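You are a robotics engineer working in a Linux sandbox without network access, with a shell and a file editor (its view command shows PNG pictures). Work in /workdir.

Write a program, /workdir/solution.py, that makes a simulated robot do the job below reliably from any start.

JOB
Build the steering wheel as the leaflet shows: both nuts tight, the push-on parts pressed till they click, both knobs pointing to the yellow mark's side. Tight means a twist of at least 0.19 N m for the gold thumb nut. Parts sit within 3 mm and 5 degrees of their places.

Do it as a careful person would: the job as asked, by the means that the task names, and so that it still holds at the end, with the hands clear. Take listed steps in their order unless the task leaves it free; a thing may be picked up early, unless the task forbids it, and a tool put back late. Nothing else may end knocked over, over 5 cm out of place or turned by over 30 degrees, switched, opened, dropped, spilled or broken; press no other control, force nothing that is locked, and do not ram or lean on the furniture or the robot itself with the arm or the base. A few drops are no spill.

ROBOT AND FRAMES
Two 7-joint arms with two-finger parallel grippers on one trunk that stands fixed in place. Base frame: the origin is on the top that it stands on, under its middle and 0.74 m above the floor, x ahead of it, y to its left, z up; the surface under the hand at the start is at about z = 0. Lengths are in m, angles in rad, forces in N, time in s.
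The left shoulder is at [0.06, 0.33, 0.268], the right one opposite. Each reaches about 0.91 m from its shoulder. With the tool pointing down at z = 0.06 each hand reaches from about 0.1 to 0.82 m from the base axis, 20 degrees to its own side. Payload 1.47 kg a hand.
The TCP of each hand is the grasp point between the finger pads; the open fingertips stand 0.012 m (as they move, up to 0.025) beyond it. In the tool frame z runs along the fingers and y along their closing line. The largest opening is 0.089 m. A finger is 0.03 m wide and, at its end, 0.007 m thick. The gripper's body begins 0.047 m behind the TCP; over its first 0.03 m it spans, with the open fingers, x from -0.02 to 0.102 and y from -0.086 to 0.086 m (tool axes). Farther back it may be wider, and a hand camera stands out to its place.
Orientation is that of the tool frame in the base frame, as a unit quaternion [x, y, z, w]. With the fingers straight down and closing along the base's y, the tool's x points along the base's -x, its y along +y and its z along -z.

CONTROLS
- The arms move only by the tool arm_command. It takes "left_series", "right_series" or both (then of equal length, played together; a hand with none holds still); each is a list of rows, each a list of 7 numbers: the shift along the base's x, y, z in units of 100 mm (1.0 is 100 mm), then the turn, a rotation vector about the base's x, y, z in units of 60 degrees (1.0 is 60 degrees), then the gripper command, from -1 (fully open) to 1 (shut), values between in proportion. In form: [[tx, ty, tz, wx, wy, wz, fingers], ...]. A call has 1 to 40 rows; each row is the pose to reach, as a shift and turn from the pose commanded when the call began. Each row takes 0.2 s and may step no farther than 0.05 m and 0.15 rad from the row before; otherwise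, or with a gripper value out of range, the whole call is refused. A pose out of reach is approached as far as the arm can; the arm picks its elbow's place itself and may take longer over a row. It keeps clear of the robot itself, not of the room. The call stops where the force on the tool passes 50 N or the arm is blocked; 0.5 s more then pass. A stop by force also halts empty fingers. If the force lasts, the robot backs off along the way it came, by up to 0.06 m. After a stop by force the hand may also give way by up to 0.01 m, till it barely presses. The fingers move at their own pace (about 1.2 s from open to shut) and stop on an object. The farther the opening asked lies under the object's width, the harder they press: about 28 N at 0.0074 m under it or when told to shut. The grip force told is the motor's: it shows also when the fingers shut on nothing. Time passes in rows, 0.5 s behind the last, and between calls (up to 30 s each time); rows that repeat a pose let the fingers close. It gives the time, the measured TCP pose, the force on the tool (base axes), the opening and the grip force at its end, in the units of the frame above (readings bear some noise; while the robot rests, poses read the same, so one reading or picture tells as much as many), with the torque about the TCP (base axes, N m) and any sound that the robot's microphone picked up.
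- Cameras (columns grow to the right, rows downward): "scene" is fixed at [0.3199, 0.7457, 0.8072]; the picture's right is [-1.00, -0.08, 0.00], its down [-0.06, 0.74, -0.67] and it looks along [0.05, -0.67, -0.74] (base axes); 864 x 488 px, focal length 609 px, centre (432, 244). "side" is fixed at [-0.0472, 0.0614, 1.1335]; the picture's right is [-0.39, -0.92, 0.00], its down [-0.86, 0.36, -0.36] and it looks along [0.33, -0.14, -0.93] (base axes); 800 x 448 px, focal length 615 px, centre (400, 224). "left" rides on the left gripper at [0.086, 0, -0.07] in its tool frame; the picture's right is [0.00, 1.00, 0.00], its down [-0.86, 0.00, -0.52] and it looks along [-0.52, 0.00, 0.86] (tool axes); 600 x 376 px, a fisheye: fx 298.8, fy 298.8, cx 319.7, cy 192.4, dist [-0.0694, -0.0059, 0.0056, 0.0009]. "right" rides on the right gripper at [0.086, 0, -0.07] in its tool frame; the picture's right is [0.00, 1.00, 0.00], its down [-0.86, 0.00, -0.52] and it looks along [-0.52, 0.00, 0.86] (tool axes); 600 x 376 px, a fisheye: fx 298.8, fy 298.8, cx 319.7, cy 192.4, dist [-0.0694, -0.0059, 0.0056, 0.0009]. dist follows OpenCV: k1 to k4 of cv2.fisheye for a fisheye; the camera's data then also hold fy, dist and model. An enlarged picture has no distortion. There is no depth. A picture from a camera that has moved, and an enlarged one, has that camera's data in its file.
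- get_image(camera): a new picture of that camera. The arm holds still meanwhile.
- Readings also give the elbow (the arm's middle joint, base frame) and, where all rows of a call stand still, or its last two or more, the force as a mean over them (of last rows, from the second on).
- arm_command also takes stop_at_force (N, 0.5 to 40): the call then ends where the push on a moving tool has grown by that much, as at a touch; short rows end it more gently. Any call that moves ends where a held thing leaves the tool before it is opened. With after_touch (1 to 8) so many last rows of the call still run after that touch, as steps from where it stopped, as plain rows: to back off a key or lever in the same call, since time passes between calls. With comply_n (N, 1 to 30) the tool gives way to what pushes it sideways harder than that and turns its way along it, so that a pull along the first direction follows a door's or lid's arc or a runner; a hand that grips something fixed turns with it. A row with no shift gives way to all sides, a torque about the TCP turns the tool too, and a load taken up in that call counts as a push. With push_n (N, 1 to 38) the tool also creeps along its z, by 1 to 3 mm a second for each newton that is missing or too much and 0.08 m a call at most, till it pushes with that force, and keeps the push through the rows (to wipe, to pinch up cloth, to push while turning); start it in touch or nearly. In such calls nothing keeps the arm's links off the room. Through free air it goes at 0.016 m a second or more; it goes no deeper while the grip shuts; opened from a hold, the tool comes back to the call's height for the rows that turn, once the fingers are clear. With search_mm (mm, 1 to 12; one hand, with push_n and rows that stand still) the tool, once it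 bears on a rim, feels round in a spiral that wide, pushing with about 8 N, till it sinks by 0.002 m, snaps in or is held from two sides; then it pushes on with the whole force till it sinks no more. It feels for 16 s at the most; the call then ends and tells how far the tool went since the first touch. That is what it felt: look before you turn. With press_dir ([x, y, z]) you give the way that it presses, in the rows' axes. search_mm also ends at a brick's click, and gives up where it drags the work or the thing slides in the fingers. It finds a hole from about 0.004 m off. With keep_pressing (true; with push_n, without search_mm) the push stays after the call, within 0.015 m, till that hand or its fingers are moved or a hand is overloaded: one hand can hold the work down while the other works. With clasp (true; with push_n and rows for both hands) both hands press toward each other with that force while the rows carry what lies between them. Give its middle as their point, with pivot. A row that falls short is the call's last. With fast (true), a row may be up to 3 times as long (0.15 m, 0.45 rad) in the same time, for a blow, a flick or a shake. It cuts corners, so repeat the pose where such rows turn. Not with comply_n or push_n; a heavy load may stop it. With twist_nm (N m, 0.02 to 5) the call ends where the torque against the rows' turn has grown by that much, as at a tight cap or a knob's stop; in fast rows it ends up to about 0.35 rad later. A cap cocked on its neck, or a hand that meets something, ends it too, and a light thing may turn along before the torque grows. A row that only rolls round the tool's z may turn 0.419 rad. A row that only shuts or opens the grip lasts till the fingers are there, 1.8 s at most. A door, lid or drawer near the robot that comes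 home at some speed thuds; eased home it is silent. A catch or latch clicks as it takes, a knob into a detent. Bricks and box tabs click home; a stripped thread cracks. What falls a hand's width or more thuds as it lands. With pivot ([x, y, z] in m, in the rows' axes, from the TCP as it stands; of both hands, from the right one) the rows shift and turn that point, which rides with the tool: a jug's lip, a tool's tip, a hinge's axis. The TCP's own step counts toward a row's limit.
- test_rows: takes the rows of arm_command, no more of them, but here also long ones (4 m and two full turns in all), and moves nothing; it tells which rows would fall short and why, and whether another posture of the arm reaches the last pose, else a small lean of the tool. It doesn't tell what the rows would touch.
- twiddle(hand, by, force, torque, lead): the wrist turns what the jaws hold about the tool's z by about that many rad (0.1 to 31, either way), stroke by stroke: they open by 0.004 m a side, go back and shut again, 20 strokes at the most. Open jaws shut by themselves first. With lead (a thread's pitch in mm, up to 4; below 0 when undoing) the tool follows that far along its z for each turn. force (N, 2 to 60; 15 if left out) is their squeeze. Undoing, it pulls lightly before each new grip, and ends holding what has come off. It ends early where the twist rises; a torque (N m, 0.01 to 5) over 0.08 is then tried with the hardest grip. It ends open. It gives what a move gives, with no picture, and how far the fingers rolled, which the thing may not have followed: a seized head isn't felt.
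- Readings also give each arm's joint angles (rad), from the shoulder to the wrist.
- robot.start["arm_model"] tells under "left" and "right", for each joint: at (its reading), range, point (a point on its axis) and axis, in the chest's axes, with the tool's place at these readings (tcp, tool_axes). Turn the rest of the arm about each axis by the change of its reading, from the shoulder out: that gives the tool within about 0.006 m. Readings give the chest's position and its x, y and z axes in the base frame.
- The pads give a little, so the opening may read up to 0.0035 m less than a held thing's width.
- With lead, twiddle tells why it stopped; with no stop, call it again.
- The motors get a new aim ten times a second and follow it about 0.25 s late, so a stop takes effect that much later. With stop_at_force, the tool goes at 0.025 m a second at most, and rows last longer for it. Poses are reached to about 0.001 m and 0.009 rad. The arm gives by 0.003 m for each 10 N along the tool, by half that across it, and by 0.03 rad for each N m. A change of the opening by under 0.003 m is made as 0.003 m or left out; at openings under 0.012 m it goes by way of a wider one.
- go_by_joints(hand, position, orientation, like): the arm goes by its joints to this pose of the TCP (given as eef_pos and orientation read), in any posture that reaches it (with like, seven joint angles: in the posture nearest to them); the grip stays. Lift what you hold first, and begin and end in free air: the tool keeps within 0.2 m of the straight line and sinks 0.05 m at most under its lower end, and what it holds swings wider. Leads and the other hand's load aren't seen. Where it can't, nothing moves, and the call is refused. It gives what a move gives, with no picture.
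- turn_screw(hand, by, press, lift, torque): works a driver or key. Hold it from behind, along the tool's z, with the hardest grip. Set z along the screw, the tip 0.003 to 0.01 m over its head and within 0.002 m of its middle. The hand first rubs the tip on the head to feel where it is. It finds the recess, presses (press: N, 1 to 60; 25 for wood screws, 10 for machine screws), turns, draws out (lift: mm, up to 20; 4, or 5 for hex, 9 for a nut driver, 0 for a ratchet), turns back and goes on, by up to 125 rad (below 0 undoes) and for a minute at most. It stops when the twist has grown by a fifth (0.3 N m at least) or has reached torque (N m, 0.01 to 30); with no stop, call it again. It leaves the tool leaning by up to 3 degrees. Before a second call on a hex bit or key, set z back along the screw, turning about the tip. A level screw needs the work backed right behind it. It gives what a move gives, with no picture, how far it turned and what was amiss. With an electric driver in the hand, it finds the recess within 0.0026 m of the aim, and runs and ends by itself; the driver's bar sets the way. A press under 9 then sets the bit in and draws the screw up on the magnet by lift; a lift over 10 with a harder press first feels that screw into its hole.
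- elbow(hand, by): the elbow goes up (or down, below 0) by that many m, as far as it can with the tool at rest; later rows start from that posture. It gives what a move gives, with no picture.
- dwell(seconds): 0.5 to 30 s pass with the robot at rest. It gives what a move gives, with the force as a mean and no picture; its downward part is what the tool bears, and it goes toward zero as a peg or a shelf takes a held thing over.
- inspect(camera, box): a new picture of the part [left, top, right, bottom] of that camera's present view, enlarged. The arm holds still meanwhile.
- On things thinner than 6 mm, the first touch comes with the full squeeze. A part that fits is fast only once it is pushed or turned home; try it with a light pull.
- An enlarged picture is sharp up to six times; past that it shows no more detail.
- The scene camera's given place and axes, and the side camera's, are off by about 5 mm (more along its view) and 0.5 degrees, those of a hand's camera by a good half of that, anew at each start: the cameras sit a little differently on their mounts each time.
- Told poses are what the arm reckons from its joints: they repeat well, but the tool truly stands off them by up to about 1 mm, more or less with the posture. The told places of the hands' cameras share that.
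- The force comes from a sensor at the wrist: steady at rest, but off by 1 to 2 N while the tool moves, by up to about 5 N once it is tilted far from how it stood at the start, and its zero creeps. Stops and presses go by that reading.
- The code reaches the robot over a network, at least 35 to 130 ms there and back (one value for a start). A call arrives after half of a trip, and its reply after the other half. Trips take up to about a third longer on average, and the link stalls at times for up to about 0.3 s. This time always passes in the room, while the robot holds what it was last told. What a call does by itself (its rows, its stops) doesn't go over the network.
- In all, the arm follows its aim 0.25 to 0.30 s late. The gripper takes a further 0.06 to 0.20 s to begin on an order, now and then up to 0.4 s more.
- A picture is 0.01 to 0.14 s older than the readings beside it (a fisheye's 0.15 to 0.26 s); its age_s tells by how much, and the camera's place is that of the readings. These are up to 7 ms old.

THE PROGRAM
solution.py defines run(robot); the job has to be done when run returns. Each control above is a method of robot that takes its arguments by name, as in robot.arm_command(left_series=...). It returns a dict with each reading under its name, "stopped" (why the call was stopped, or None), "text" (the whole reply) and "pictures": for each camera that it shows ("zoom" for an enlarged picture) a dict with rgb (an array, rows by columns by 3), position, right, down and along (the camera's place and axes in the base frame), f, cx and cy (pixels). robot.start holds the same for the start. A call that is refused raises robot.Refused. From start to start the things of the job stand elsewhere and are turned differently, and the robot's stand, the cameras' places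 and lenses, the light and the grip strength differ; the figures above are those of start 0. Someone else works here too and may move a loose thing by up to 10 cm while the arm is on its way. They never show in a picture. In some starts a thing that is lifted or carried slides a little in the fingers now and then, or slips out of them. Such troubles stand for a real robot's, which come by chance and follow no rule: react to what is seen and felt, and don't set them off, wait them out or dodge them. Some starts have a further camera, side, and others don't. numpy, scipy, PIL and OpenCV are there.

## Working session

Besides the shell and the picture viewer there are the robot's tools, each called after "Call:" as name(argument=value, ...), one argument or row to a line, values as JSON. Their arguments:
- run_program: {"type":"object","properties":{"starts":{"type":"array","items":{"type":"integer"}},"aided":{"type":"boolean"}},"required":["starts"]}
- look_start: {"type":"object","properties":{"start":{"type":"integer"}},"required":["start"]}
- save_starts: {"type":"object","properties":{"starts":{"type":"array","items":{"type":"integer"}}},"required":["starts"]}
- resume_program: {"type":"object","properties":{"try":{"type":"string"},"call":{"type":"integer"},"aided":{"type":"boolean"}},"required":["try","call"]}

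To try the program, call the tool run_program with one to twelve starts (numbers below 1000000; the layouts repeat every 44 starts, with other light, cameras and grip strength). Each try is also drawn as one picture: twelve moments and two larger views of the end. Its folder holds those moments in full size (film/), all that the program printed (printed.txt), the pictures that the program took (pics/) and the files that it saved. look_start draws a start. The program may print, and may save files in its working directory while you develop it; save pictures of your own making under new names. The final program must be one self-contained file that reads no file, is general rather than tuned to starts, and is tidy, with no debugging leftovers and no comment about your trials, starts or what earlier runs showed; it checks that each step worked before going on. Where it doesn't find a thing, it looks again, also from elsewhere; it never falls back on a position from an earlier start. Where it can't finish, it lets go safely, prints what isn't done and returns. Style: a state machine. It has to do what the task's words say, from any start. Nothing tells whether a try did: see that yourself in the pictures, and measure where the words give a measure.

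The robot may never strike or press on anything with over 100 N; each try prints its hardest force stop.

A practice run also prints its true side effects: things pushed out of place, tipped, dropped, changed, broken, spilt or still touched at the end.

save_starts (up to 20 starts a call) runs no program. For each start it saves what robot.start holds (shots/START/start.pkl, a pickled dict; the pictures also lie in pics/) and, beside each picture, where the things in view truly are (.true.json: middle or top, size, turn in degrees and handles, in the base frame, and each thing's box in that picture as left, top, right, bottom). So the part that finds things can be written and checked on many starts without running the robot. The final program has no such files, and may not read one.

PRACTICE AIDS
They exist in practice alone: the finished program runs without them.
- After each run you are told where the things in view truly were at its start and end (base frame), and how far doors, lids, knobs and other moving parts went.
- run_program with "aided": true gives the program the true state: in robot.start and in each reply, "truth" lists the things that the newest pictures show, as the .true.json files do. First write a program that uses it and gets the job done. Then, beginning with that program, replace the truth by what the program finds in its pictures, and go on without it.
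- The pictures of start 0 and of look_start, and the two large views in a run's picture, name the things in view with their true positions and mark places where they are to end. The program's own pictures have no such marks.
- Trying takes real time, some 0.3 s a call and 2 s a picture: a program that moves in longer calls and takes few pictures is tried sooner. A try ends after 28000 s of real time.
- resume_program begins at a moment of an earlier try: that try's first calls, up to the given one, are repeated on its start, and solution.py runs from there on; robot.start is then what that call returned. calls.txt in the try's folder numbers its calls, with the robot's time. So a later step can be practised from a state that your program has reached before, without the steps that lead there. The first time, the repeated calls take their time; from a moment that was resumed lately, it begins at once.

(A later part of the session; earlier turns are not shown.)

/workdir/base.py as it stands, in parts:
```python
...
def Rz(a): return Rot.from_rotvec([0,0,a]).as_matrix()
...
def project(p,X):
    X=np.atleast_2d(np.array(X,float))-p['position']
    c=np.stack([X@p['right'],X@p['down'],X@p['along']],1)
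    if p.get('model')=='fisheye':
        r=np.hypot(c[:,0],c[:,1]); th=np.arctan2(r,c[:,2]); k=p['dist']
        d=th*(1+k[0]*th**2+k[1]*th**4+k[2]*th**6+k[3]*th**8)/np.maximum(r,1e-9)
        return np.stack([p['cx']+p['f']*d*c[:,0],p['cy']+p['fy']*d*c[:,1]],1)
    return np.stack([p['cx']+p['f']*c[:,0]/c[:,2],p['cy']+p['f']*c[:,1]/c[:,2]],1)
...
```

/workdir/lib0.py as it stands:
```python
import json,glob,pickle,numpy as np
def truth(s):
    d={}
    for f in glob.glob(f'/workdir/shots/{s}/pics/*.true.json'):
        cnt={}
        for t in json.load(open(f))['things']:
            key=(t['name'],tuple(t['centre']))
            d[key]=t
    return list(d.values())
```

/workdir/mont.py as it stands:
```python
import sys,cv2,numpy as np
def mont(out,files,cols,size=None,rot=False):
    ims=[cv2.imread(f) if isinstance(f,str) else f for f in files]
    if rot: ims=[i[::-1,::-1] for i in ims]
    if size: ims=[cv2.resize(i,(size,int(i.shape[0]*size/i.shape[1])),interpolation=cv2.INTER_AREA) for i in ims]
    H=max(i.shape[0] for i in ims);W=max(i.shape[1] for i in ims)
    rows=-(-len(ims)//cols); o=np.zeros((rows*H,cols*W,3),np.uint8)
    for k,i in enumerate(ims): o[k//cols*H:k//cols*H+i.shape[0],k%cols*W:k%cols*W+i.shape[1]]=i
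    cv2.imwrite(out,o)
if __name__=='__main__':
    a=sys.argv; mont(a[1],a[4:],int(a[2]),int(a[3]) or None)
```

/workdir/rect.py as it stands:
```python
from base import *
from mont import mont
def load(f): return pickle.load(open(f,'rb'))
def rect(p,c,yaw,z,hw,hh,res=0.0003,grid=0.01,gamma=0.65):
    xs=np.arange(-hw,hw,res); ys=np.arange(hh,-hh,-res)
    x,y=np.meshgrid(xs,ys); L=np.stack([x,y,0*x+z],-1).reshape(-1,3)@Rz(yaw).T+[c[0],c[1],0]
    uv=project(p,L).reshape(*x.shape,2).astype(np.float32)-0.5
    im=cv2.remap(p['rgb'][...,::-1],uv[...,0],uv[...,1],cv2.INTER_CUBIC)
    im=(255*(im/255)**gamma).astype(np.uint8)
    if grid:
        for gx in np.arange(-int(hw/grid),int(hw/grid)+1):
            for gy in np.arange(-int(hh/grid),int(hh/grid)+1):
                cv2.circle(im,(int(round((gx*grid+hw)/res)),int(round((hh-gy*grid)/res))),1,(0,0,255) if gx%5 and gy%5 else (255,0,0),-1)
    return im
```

View /workdir/v/g.png

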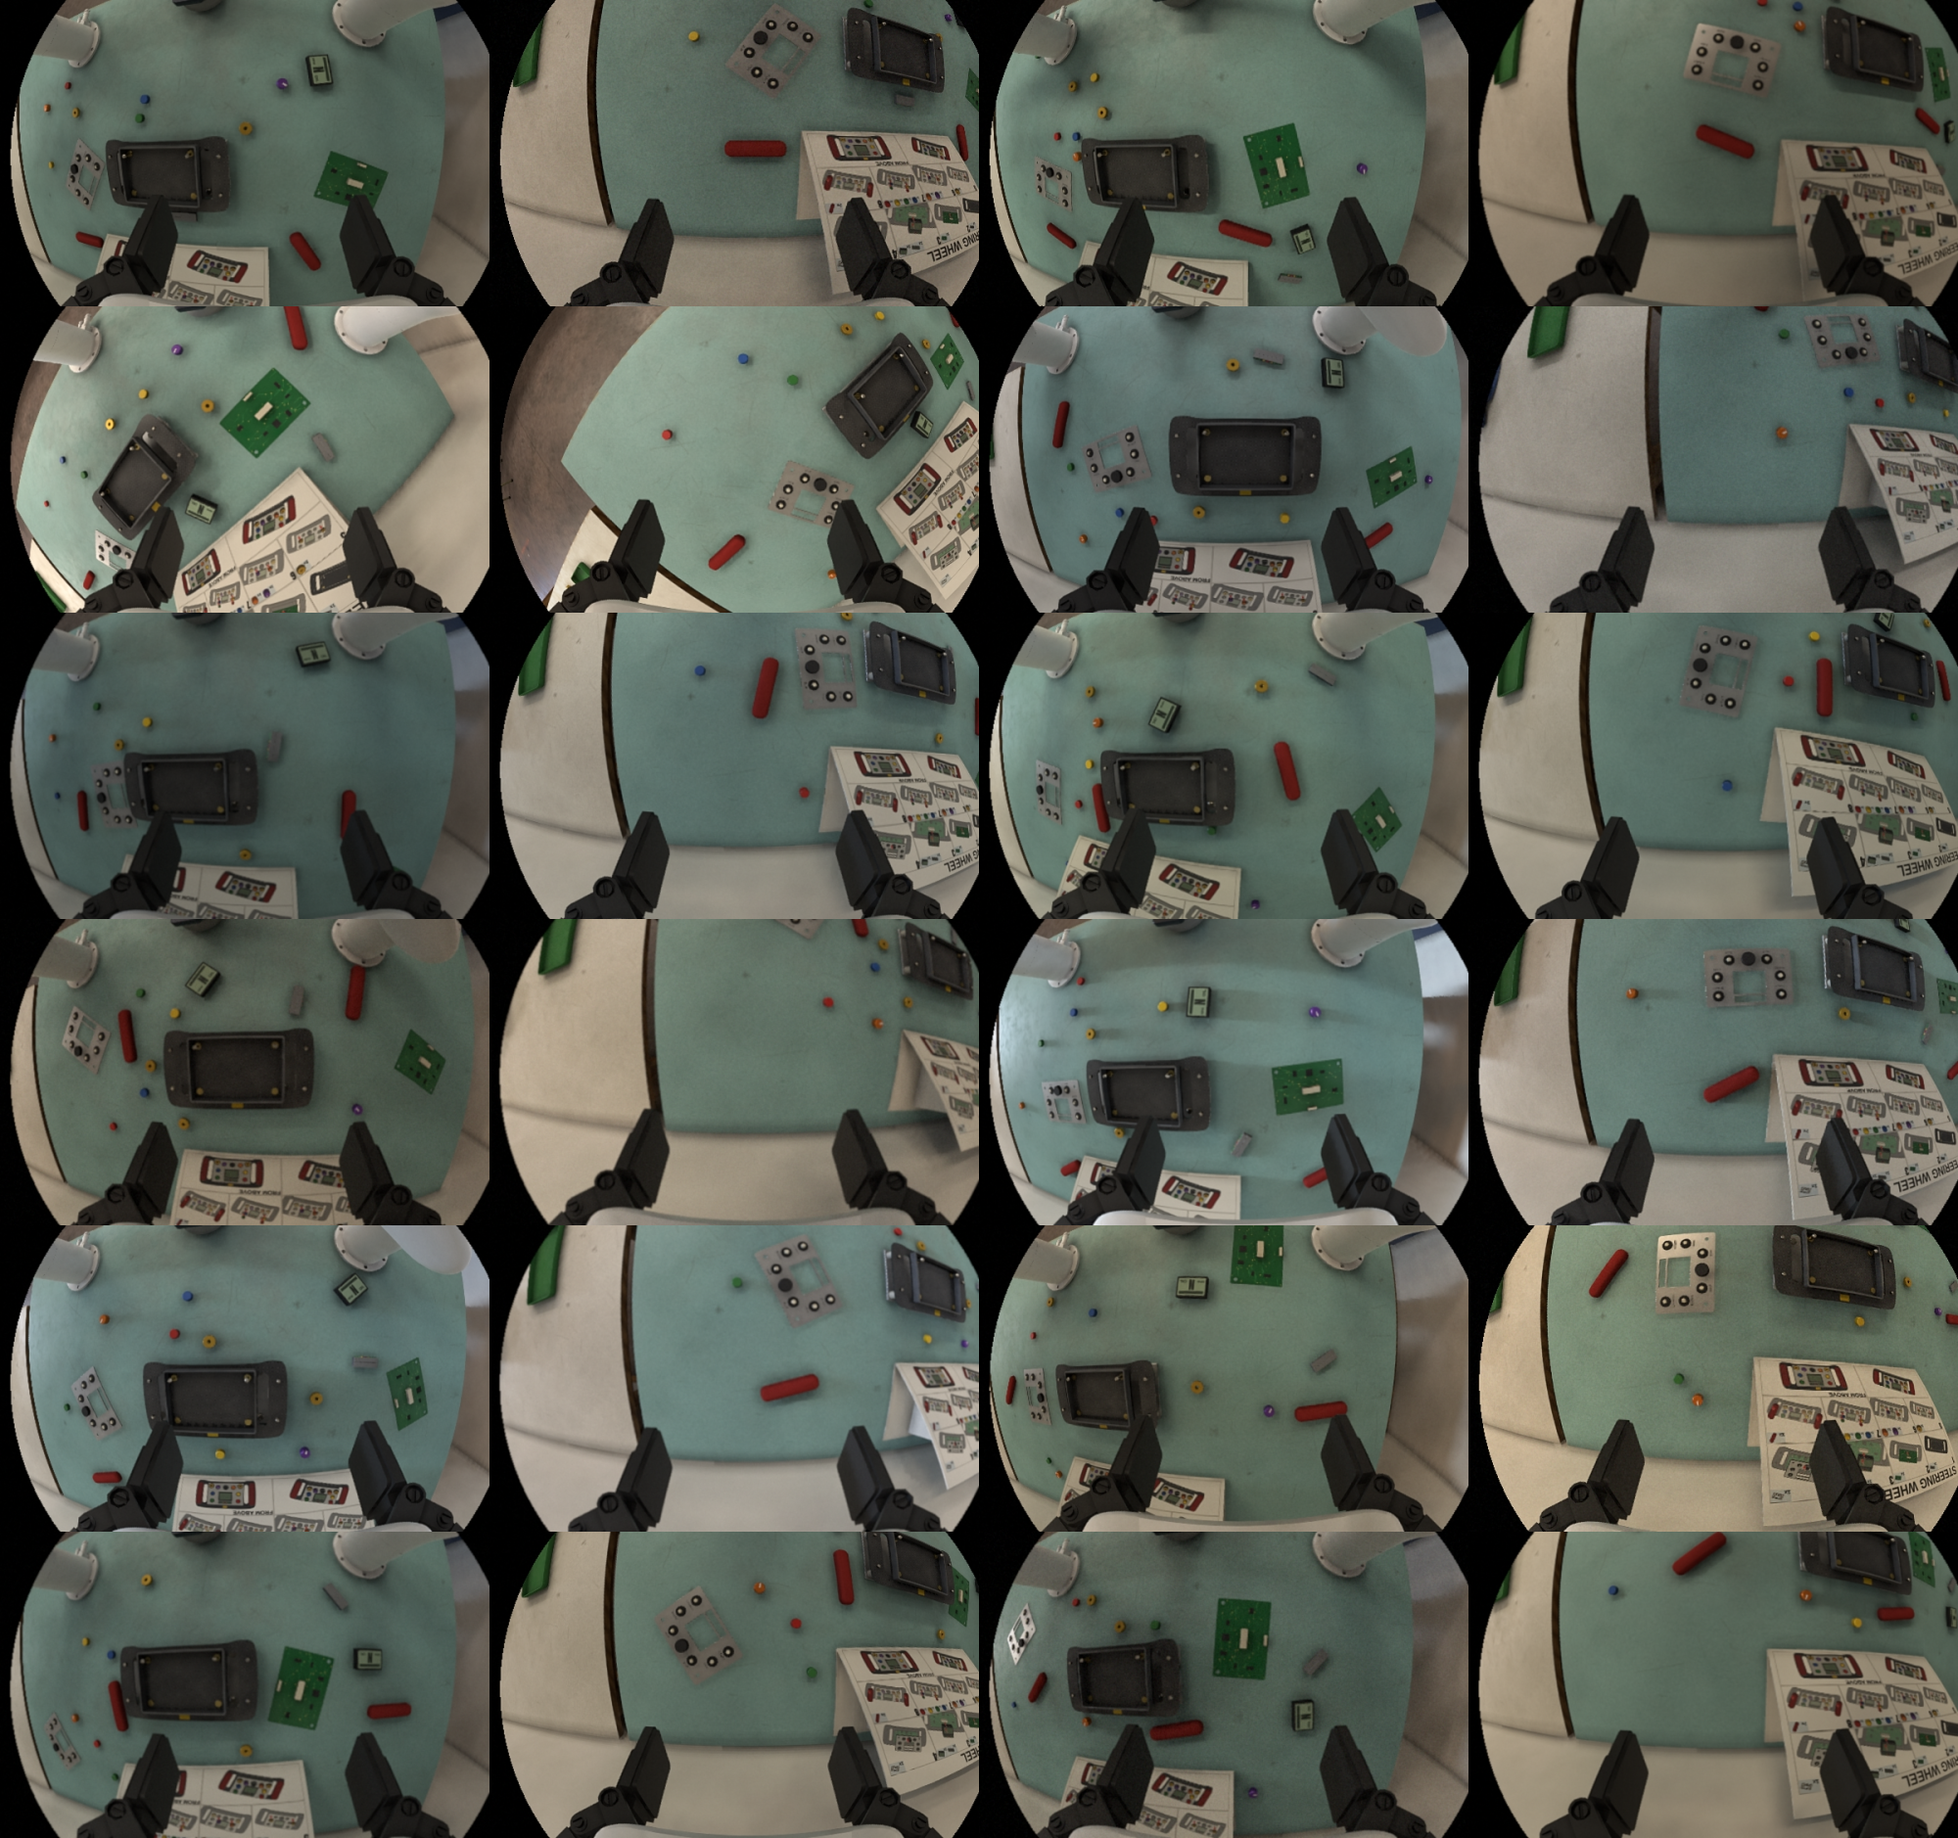

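```bash
cd /workdir && cat m_wheel.py m_small.py | cut -c1-260; ls runs/00[578]_start0/*.pkl runs/014_start0/*.pkl | tr '\n' ' '; python - <<'E'
import pickle,numpy as np
print(np.round(pickle.load(open('delta_l.pkl','rb'))*1e3,2),np.round(pickle.load(open('delta_r.pkl','rb'))*1e3,2))
from lib0 import truth
import collections
ys=[]
for s in range(34):
    T=truth(s); T=T if isinstance(T,list) else list(T.values())
    w=[t for t in T if 'wheel' in t['name']][0]; a=np.radians(w['yaw']); R=np.array([[np.cos(a),-np.sin(a)],[np.sin(a),np.cos(a)]])
    L=np.array([(np.array(t['centre'][:2])-w['centre'][:2])@R for t in T if 'leaflet' not in t['name']]); lf=[t for t in T if 'leaflet' in t['name']][0]
    print(s,len(T),np.round(L.min(0),2),np.round(L.max(0),2),np.round((np.array(lf['centre'][:2])-w['centre'][:2])@R,2),w['centre'][:2],end=' | ' if s%2==0 else '\n')
E
```

```text
from ba import *
d='runs/007_start0/'
OUT=[(0,75),(60,74.5),(100,72),(120,68),(127,62),(130,50),(132,25),(133,0),(132.5,-25),(131,-45),(128,-58),(122,-65),(112,-66.5),(100,-65)]
def wheel(P):
    g=type('o',(),P)
    o=np.array([(s*P[f'ox{k}'],P[f'oy{k}'],z) for k in range(len(OUT)) for s in(1,-1) for z in(g.z0,g.z1)])*1e-3
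    S=[(o,'grey'),(box(0,g.my,g.ml,g.mw,g.mz,g.mz),'gold')]
    S+=[(cyl(s*g.hx,y,g.hr,g.z1,g.hz),'gold') for s in(1,-1) for y in(g.hy,-g.hy2)]
    S+=[(cyl(s*g.px,y,g.pr,g.z1,g.pz-1),None) for s in(1,-1) for y in(g.py1,g.py2)]
    S+=[(cyl(s*g.px,y,g.pr,g.pz,g.pz),'bright') for s in(1,-1) for y in(g.py1,g.py2)]
    S+=[(box(s*(g.rl/2-1.5),0,3,g.rw,g.z1,g.rz),None) for s in(1,-1)]+[(box(0,s*(g.rw/2-1.5),g.rl,3,g.z1,g.rz),None) for s in(1,-1)]
    S+=[(cyl(s*g.hx,-g.hy2,3,g.hz,g.sz-1),None) for s in(1,-1)]
    S+=[(cyl(s*g.hx,-g.hy2,g.sr,g.sz,g.sz),'any') for s in(1,-1)]
    return S
par=dict(z0=39,z1=43,mz=43,my=66,ml=20,mw=12,hx=66,hy=40,hy2=40,hr=5.5,hz=47,px=116,py1=35,py2=-35,pr=3,pz=52,rl=160,rw=110,rz=65,sz=75,sr=2.5)
for k,(x,y) in enumerate(OUT): par[f'ox{k}']=x; par[f'oy{k}']=y-1
pics=[load(d+f'wheel{i}.pkl') for i in range(8)]
P,M,Cs,dl=bundle(pics,wheel,par,['hx','hy2','ox0','rl','rw','rz'],T(Rz(np.radians(-90)),[0.38,-0.07,0]),reaches=(14,10,8,5,3,2,2),zsig=0.00001)
mont('v/a.png',[draw(pics[i],Cs[i],wheel(P)) for i in(0,1,2,3)],2)
pickle.dump((P,M,Cs,dl),open('wheel_fit.pkl','wb'))
from ba import *
d='runs/008_start0/'
dr=pickle.load(open('delta_r.pkl','rb')); dl=pickle.load(open('delta_l.pkl','rb'))
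O=lambda P:type('o',(),P)
out=[]
def go(n,model,par,fixed,pose,delta,**kw):
    print('==',n); pics=[load(d+f'{n}{i}.pkl') for i in range(3)]
    P,M,Cs,_=bundle(pics,model,par,fixed,pose,delta=delta,reaches=(30,20,12,8,5,3,2),viewsig=(0.0002,0.0005),**kw)
    out.extend(draw(pics[i],Cs[i],model(P))[150:750,150:750] for i in(1,2))
def cap(P): g=O(P); return [(lathe(0,0,[(g.r,0),(g.r,g.h1),(g.r2,g.h)],48),'gold')]
go('cap',cap,dict(r=9.5,h1=11.8,r2=8.3,h=13),[],T(p=[0.375,-0.485,0]),dr,yawsig=.1)
def nut(P): g=O(P); return [(cyl(0,0,g.r0,0,g.h0),'gold'),(lathe(0,0,[(g.r,g.h0),(g.r,g.h1),(g.r2,g.h)],48),'gold'),(cyl(0,0,g.rh,g.h-.8,g.h-.8),'dark')]
go('nut',nut,dict(r0=7,h0=5,r=11.2,h1=14,r2=10.3,h=15,rh=3.1),[],T(p=[0.24,-0.334,0]),dr,yawsig=.1)
def knob(P): g=O(P); return [(lathe(0,0,[(g.r0,0),(g.r,g.h1),(g.r2,g.h)],48),'red'),(box(0,g.y,g.w,g.l,g.h,g.h),'bright')]
go('knob',knob,dict(r0=10,r=10,h1=16.5,r2=8.3,h=18,y=4.5,w=2,l=8),[],T(Rz(np.radians(-69)),[0.209,-0.484,0]),dr)
def disp(P): g=O(P); return [(box(0,0,g.L,g.W,0,g.h1,1),'dark'),(box(0,g.sy,g.sl,g.sw,g.h,g.h),'bright'),(box(0,g.by,g.bl,g.bw,g.h,g.h),'dark')]
go('disp',disp,dict(L=58,W=42,h1=19.5,h=20,sy=0,sl=52,sw=35,by=11.5,bl=46,bw=6),[],T(Rz(np.radians(9)),[0.185,0.231,0]),dl)
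def grip(P):
    g=O(P); a=np.linspace(0,np.pi/2,7); V=[]
    for k,z in enumerate(ZS):
        r=P[f'r{k}']; q=np.c_[r*np.cos(a),g.c+P[f'e{k}']*np.sin(a)]
        V+=[np.c_[q*s,np.full(7,z)] for s in((1,1),(-1,1),(1,-1),(-1,-1))]
    return [(np.vstack(V)*1e-3,'red')]
ZS=(0,6,12,17,20); par=dict(c=45)
for k,(r,e) in enumerate([(12,11),(14.5,13),(13.5,12),(10,9),(4,4)]): par[f'r{k}']=r; par[f'e{k}']=e
go('grip',grip,par,[],T(Rz(np.radians(123)),[0.57,0.22,0]),dl)
mont('v/a.png',out,4,450)
print('== wheel')
def wheel(P):
    g=O(P)
    S=[(box(0,g.my,g.ml,g.mw,46.2,46.2),'gold')]
    S+=[(cyl(s*g.hx,y,g.hr,g.hz,g.hz),'bright') for s in(1,-1) for y in(g.hy,-g.hy2)]
    S+=[(cyl(s*g.px,y,g.pr,g.pz,g.pz),'bright') for s in(1,-1) for y in(g.py1,g.py2)]
    S+=[(box(0,0,g.il,g.iw,g.rz,g.rz,1),'any'),(box(0,0,g.rl,g.rw,g.rz,g.rz,3.5),'any')]
    S[-2]=(S[-2][0],'dark'); S=[S[-1],S[-2]]+S[:-2]
    S+=[(cyl(s*g.hx,-g.hy2,3,g.hz,74),None) for s in(1,-1)]
    S+=[(cyl(s*g.hx,-g.hy2,g.sr,g.sz,g.sz),'any') for s in(1,-1)]
    return S
par=dict(my=65,ml=20,mw=12,hx=66,hy=40,hy2=40,hr=5.5,hz=50,px=117,py1=35,py2=-35,pr=2.6,pz=53.5,rl=160,rw=110,il=154,iw=104,rz=66,sz=74.5,sr=2.5)
pics=[load(d+f'wc{i}{k}.pkl') for i in range(4) for k in range(4)]
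P,M,Cs,dl=bundle(pics,wheel,par,['hx','hy2','hz'],T(Rz(np.radians(-90)),[0.38,-0.07,0]),reaches=(18,12,8,5,3,2),zsig=0.001)
mont('v/b.png',[draw(pics[i],Cs[i],wheel(P)) for i in(0,2,4,6,9,14)],3,600)
runs/005_start0/board_f.pkl runs/005_start0/board_z.pkl runs/005_start0/disp_f.pkl runs/005_start0/disp_z.pkl runs/005_start0/face_d0.pkl runs/005_start0/face_d1.pkl runs/005_start0/face_d2.pkl runs/005_start0/face_d3.pkl runs/005_start0/face_f.pkl runs/005_start0/face_z.pkl runs/005_start0/grip_f.pkl runs/005_start0/grip_z.pkl runs/005_start0/nut_f.pkl runs/005_start0/nut_z.pkl runs/005_start0/ocap_f.pkl runs/005_start0/ocap_z.pkl runs/005_start0/oknob_f.pkl runs/005_start0/oknob_z.pkl runs/005_start0/wheel_d0.pkl runs/005_start0/wheel_d1.pkl runs/005_start0/wheel_d2.pkl runs/005_start0/wheel_d3.pkl runs/005_start0/wheel_d4.pkl runs/005_start0/wheel_f.pkl runs/005_start0/wheel_z.pkl runs/007_start0/board0.pkl runs/007_start0/board1.pkl runs/007_start0/board2.pkl runs/007_start0/board3.pkl runs/007_start0/board4.pkl runs/007_start0/board5.pkl runs/007_start0/face0.pkl runs/007_start0/face1.pkl runs/007_start0/face2.pkl runs/007_start0/face3.pkl runs/007_start0/face4.pkl runs/007_start0/face5.pkl runs/007_start0/q.pkl runs/007_start0/wheel0.pkl runs/007_start0/wheel1.pkl runs/007_start0/wheel2.pkl runs/007_start0/wheel3.pkl runs/007_start0/wheel4.pkl runs/007_start0/wheel5.pkl runs/007_start0/wheel6.pkl runs/007_start0/wheel7.pkl runs/008_start0/cap0.pkl runs/008_start0/cap1.pkl runs/008_start0/cap2.pkl runs/008_start0/disp0.pkl runs/008_start0/disp1.pkl runs/008_start0/disp2.pkl runs/008_start0/fing0.pkl runs/008_start0/fing10.pkl runs/008_start0/fing20.pkl runs/008_start0/fing30.pkl runs/008_start0/fing40.pkl runs/008_start0/fing55.pkl runs/008_start0/fing70.pkl runs/008_start0/fing88.pkl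 runs/008_start0/grip0.pkl runs/008_start0/grip1.pkl runs/008_start0/grip2.pkl runs/008_start0/knob0.pkl runs/008_start0/knob1.pkl runs/008_start0/knob2.pkl runs/008_start0/nut0.pkl runs/008_start0/nut1.pkl runs/008_start0/nut2.pkl runs/008_start0/wc00.pkl runs/008_start0/wc01.pkl runs/008_start0/wc02.pkl runs/008_start0/wc03.pkl runs/008_start0/wc10.pkl runs/008_start0/wc11.pkl runs/008_start0/wc12.pkl runs/008_start0/wc13.pkl runs/008_start0/wc20.pkl runs/008_start0/wc21.pkl runs/008_start0/wc22.pkl runs/008_start0/wc23.pkl runs/008_start0/wc30.pkl runs/008_start0/wc31.pkl runs/008_start0/wc32.pkl runs/008_start0/wc33.pkl runs/014_start0/a0.pkl runs/014_start0/b0.pkl runs/014_start0/b1.pkl runs/014_start0/b2.pkl runs/014_start0/b3.pkl runs/014_start0/b4.pkl [ 1.1   0.4  -2.03  0.81  0.57 -1.29] [-2.82 -1.42  0.01  3.24  1.21 -1.  ]
0 16 [-0.38 -0.22] [0.42 0.21] [0.   0.27] [0.381, -0.07] | 1 16 [-0.42 -0.22] [0.4  0.21] [-0.01  0.29] [0.381, -0.07]
2 16 [-0.44 -0.25] [0.37 0.25] [0.06 0.25] [0.381, -0.02] | 3 16 [-0.44 -0.31] [0.35 0.27] [0.  0.3] [0.381, -0.07]
4 16 [-0.5  -0.19] [0.45 0.34] [-0.02  0.3 ] [0.331, -0.07] | Traceback (most recent call last):
  File "<stdin>", line 9, in <module>
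IndexError: list index out of range
```

```bash
cd /workdir && python - <<'E'
from rect import *
d='runs/007_start0/'
ims=[rect(load(d+f'wheel{i}.pkl'),(0.3793,-0.0701),np.radians(-90),0.046,0.145,0.085,res=0.0003) for i in (0,2,4,6)]
mont('v/a.png',ims,2)
from lib0 import truth
mx=[]
for s in range(34):
    T=truth(s); T=T if isinstance(T,list) else list(T.values())
    w=[t for t in T if 'wheel' in t['name']][0]; a=np.radians(w['yaw']); R=np.array([[np.cos(a),-np.sin(a)],[np.sin(a),np.cos(a)]])
    L=np.array([(np.array(t['centre'][:2])-w['centre'][:2])@R for t in T if 'leaflet' not in t['name']]); lf=[t for t in T if 'leaflet' in t['name']]
    mx.append((s,len(T),*np.round(L.min(0),2),*np.round(L.max(0),2),*w['centre'][:2],*(np.round((np.array(lf[0]['centre'][:2])-w['centre'][:2])@R,2) if lf else (9,9))))
print(np.array(mx))
E
```

```text
[[ 0.    16.    -0.38  -0.22   0.42   0.21   0.381 -0.07   0.     0.27 ]
 [ 1.    16.    -0.42  -0.22   0.4    0.21   0.381 -0.07  -0.01   0.29 ]
 [ 2.    16.    -0.44  -0.25   0.37   0.25   0.381 -0.02   0.06   0.25 ]
 [ 3.    16.    -0.44  -0.31   0.35   0.27   0.381 -0.07   0.     0.3  ]
 [ 4.    16.    -0.5   -0.19   0.45   0.34   0.331 -0.07  -0.02   0.3  ]
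 [ 5.    15.    -0.41  -0.16   0.39   0.29   0.381  0.08   9.     9.   ]
 [ 6.    16.    -0.44  -0.17   0.45   0.26   0.382  0.03   0.     0.27 ]
 [ 7.    16.    -0.45  -0.24   0.49   0.28   0.39  -0.133 -0.04   0.3  ]
 [ 8.    16.    -0.5   -0.23   0.48   0.35   0.381 -0.07   0.01   0.29 ]
 [ 9.    16.    -0.48  -0.19   0.44   0.22   0.331  0.13   0.07   0.29 ]
 [10.    16.    -0.46  -0.25   0.45   0.28   0.381 -0.02  -0.     0.29 ]
 [11.    16.    -0.4   -0.26   0.43   0.3    0.381  0.13   0.01   0.3  ]
 [12.    16.    -0.47  -0.18   0.34   0.18   0.381  0.03  -0.     0.28 ]
 [13.    16.    -0.51  -0.28   0.31   0.2    0.381  0.08   0.03   0.28 ]
 [14.    16.    -0.41  -0.31   0.46   0.3    0.381 -0.07  -0.05   0.27 ]
 [15.    16.    -0.43  -0.14   0.45   0.26   0.381  0.13   0.03   0.29 ]
 [16.    16.    -0.37  -0.21   0.41   0.31   0.381 -0.07   0.     0.3  ]
 [17.    16.    -0.43  -0.26   0.48   0.32   0.382  0.03  -0.05   0.28 ]
 [18.    16.    -0.4   -0.21   0.5    0.23   0.381 -0.07   0.09   0.29 ]
 [19.    16.    -0.47  -0.22   0.38   0.31   0.381 -0.02   0.07   0.27 ]
 [20.    16.    -0.4   -0.22   0.37   0.31   0.381  0.03  -0.04   0.3  ]
 [21.    16.    -0.42  -0.17   0.39   0.17   0.332  0.08  -0.08   0.29 ]
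 [22.    16.    -0.45  -0.22   0.5    0.2    0.381 -0.07  -0.12   0.27 ]
 [23.    16.    -0.39  -0.26   0.5    0.25   0.381 -0.07   0.02   0.29 ]
 [24.    16.    -0.42  -0.2    0.45   0.21   0.382  0.03   0.02   0.27 ]
 [25.    16.    -0.43  -0.21   0.44   0.28   0.381  0.03  -0.12   0.28 ]
 [26.    16.    -0.27  -0.24   0.49   0.24   0.381 -0.07   0.06   0.27 ]
 [27.    16.    -0.46  -0.23   0.4    0.21   0.331 -0.07   0.02   0.3  ]
 [28.    16.    -0.46  -0.29   0.45   0.27   0.381 -0.17  -0.04   0.29 ]
 [29.    16.    -0.46  -0.18   0.44   0.26   0.331 -0.12   0.04   0.24 ]
 [30.    16.    -0.43  -0.2    0.48   0.3    0.331 -0.02   0.04   0.28 ]
 [31.    16.    -0.42  -0.21   0.46   0.25   0.331 -0.02  -0.02   0.28 ]
 [32.    16.    -0.39  -0.18   0.49   0.26   0.331 -0.12  -0.02   0.3  ]
 [33.    16.    -0.43  -0.25   0.42   0.17   0.382  0.08  -0.01   0.29 ]]
```

View /workdir/v/a.png

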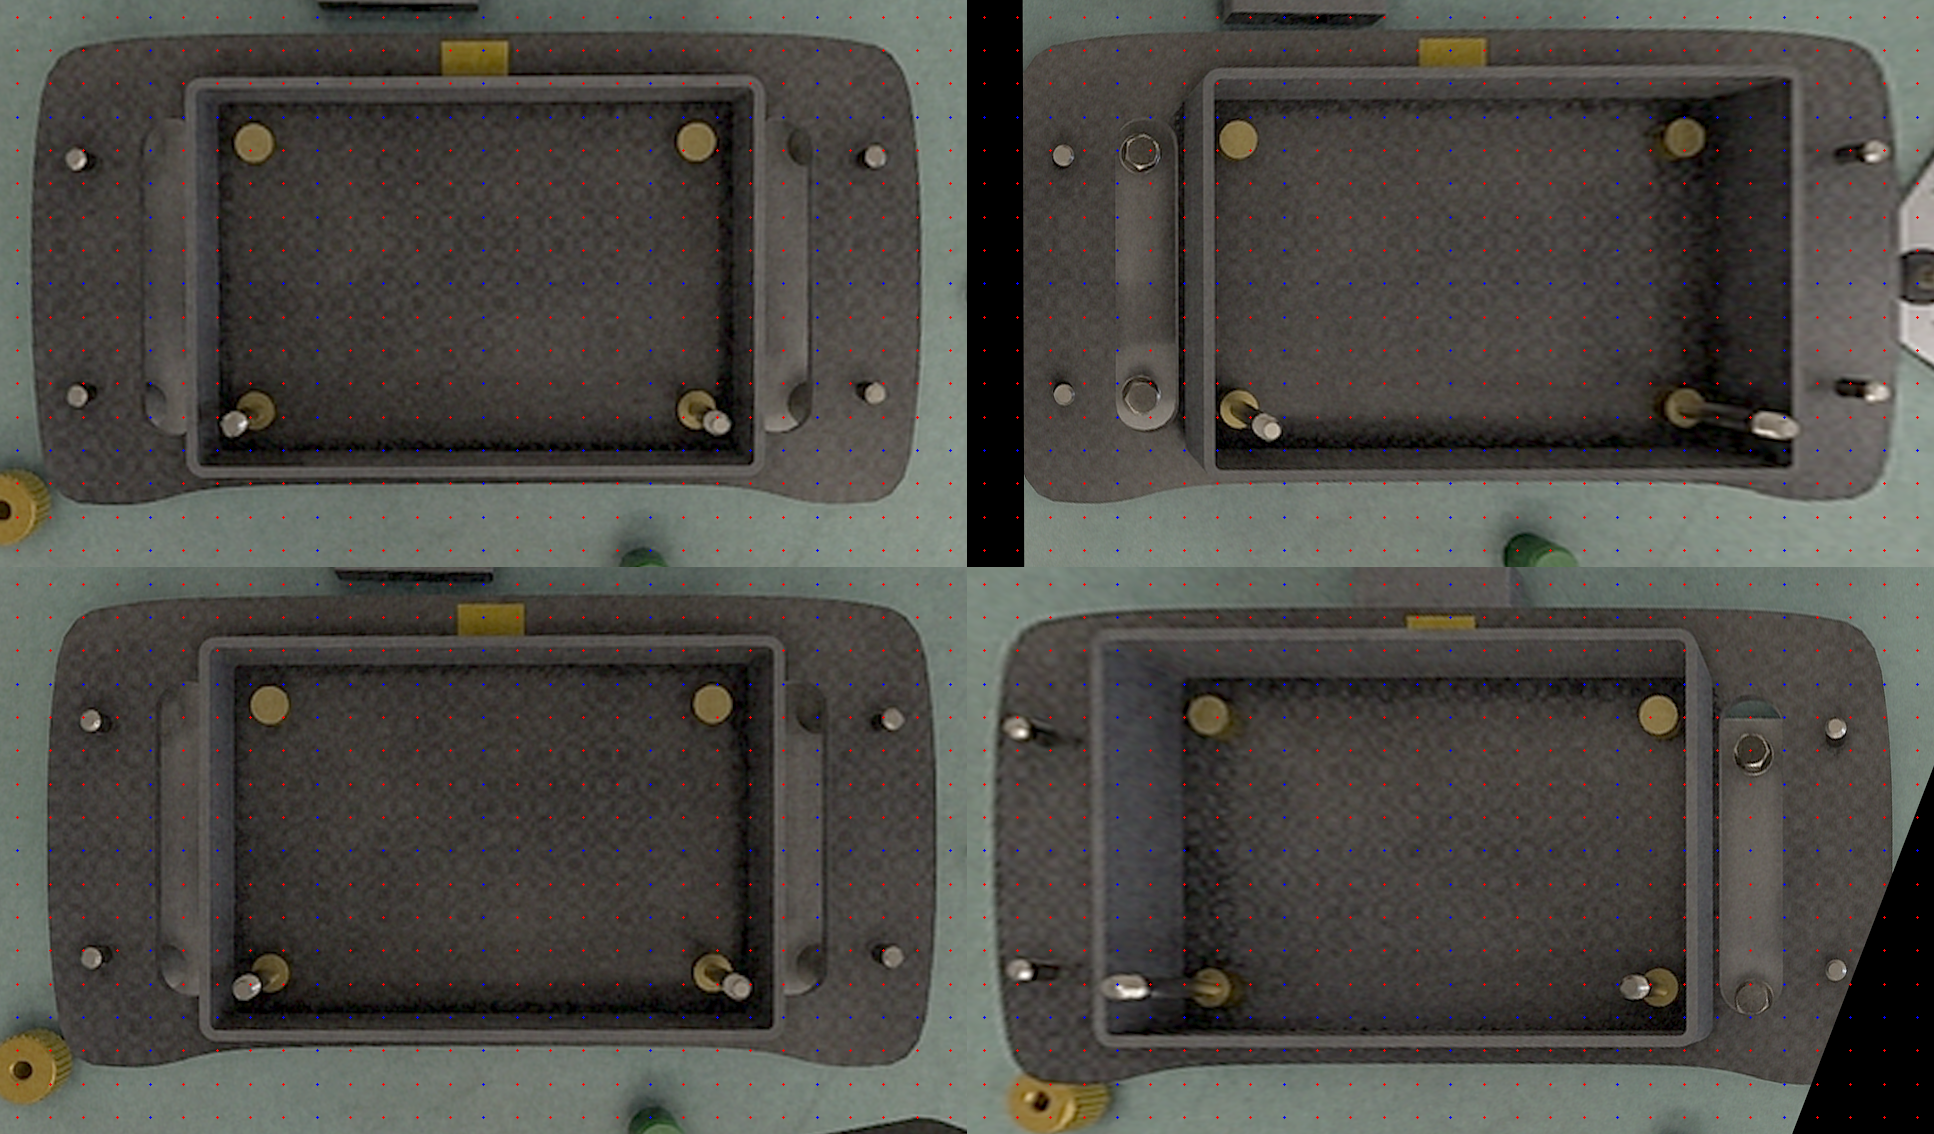

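```bash
cd /workdir && ls shots/5/pics; python mont.py v/a.png 2 700 shots/5/pics/*.png; cat > m_col.py <<'E'
from rect import *
from lib0 import truth
import glob,collections
D=collections.defaultdict(list); tabs=[]
for s in (0,3,7,9,10,19,21,23,25,28,31,32):
    T=truth(s); T=T if isinstance(T,list) else list(T.values())
    for f in sorted(glob.glob(f'runs/019_start{s}/s?[lr]*.pkl')):
        p=load(f); L=np.log(cv2.GaussianBlur(p['rgb'].astype(np.float32),(0,0),0.7)+12)
        def at(X):
            uv=project(p,X).astype(np.float32)-.5; return cv2.remap(L,uv[None,:,0],uv[None,:,1],cv2.INTER_LINEAR)[0],uv
        for t in T:
            c=np.array(t['centre']); n=t['name']
            if 'leaf' in n: continue
            if np.linalg.norm(c[:2]-p['position'][:2])>0.3: continue
            r=max(t['size'][:2])/2+0.02; a=np.arange(24)*np.pi/12
            ring,uv=at(np.c_[c[0]+r*np.cos(a),c[1]+r*np.sin(a),0*a]); 
            q=np.random.rand(40,2)-.5; q=np.c_[q*np.array(t['size'][:2])*(0.5 if r<0.04 else .8),np.full(40,t['foot_top_z'][1] if r<0.09 else 0.002 if 'wheel' not in n else .046)]@Rz(np.radians(t['yaw'])).T+[c[0],c[1],0]
            v,uv=at(q)
            if uv[:,1].max()>235 or uv[:,1].min()<5: continue
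            tb=np.median(ring,0); d=np.median(v,0)-tb; D[n].append([d.mean(),d[0]-d[1],d[2]-d[1]]); tabs.append([tb.mean(),tb[0]-tb[1],tb[2]-tb[1]])
np.set_printoptions(precision=2)
D['table']=tabs
for n,v in D.items(): v=np.array(v); print('%-22s'%n,len(v),*[np.percentile(v[:,k],[3,50,97]) for k in range(3)])
E
python m_col.py
```

```text
000_left.json
000_left.png
000_left.true.json
000_right.json
000_right.png
000_right.true.json
000_scene.json
000_scene.png
000_scene.true.json
000_side.json
000_side.png
000_side.true.json
dash display           21 [-0.2  -0.11  0.04] [0.04 0.07 0.1 ] [-0.13 -0.11 -0.08]
gold thumb nut         47 [-0.42 -0.3  -0.09] [0.33 0.38 0.41] [-0.8  -0.73 -0.58]
purple knob            16 [-0.4  -0.27 -0.19] [0.33 0.46 0.54] [0.43 0.54 0.66]
green button cap       20 [-0.55 -0.48 -0.35] [-0.37 -0.32 -0.17] [-0.49 -0.42 -0.23]
blue button cap        22 [-0.51 -0.4  -0.31] [-0.25 -0.18 -0.11] [0.3  0.49 0.55]
orange knob            17 [-0.47 -0.22 -0.1 ] [0.52 0.66 0.77] [-0.72 -0.5  -0.29]
red button cap         17 [-0.63 -0.55 -0.25] [0.61 1.19 1.29] [-0.06 -0.04  0.01]
green circuit board    18 [-0.78 -0.71 -0.61] [-0.51 -0.39 -0.3 ] [-0.45 -0.37 -0.28]
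red hand grip          27 [-0.85 -0.79 -0.68] [1.05 1.18 1.21] [-0.05 -0.03 -0.01]
aluminium face plate   16 [-0.16 -0.1  -0.  ] [0.09 0.12 0.18] [-0.    0.01  0.02]
yellow button cap      18 [-0.09 -0.02  0.11] [0.3  0.33 0.37] [-1.18 -0.95 -0.66]
carbon wheel plate     18 [-0.83 -0.76 -0.68] [0.15 0.19 0.2 ] [0.   0.02 0.05]
shift light bar        24 [-0.22 -0.19 -0.11] [0.14 0.18 0.2 ] [0.03 0.04 0.06]
table                  281 [4.41 4.65 4.92] [-0.19 -0.15 -0.09] [-0.16 -0.1  -0.04]
```

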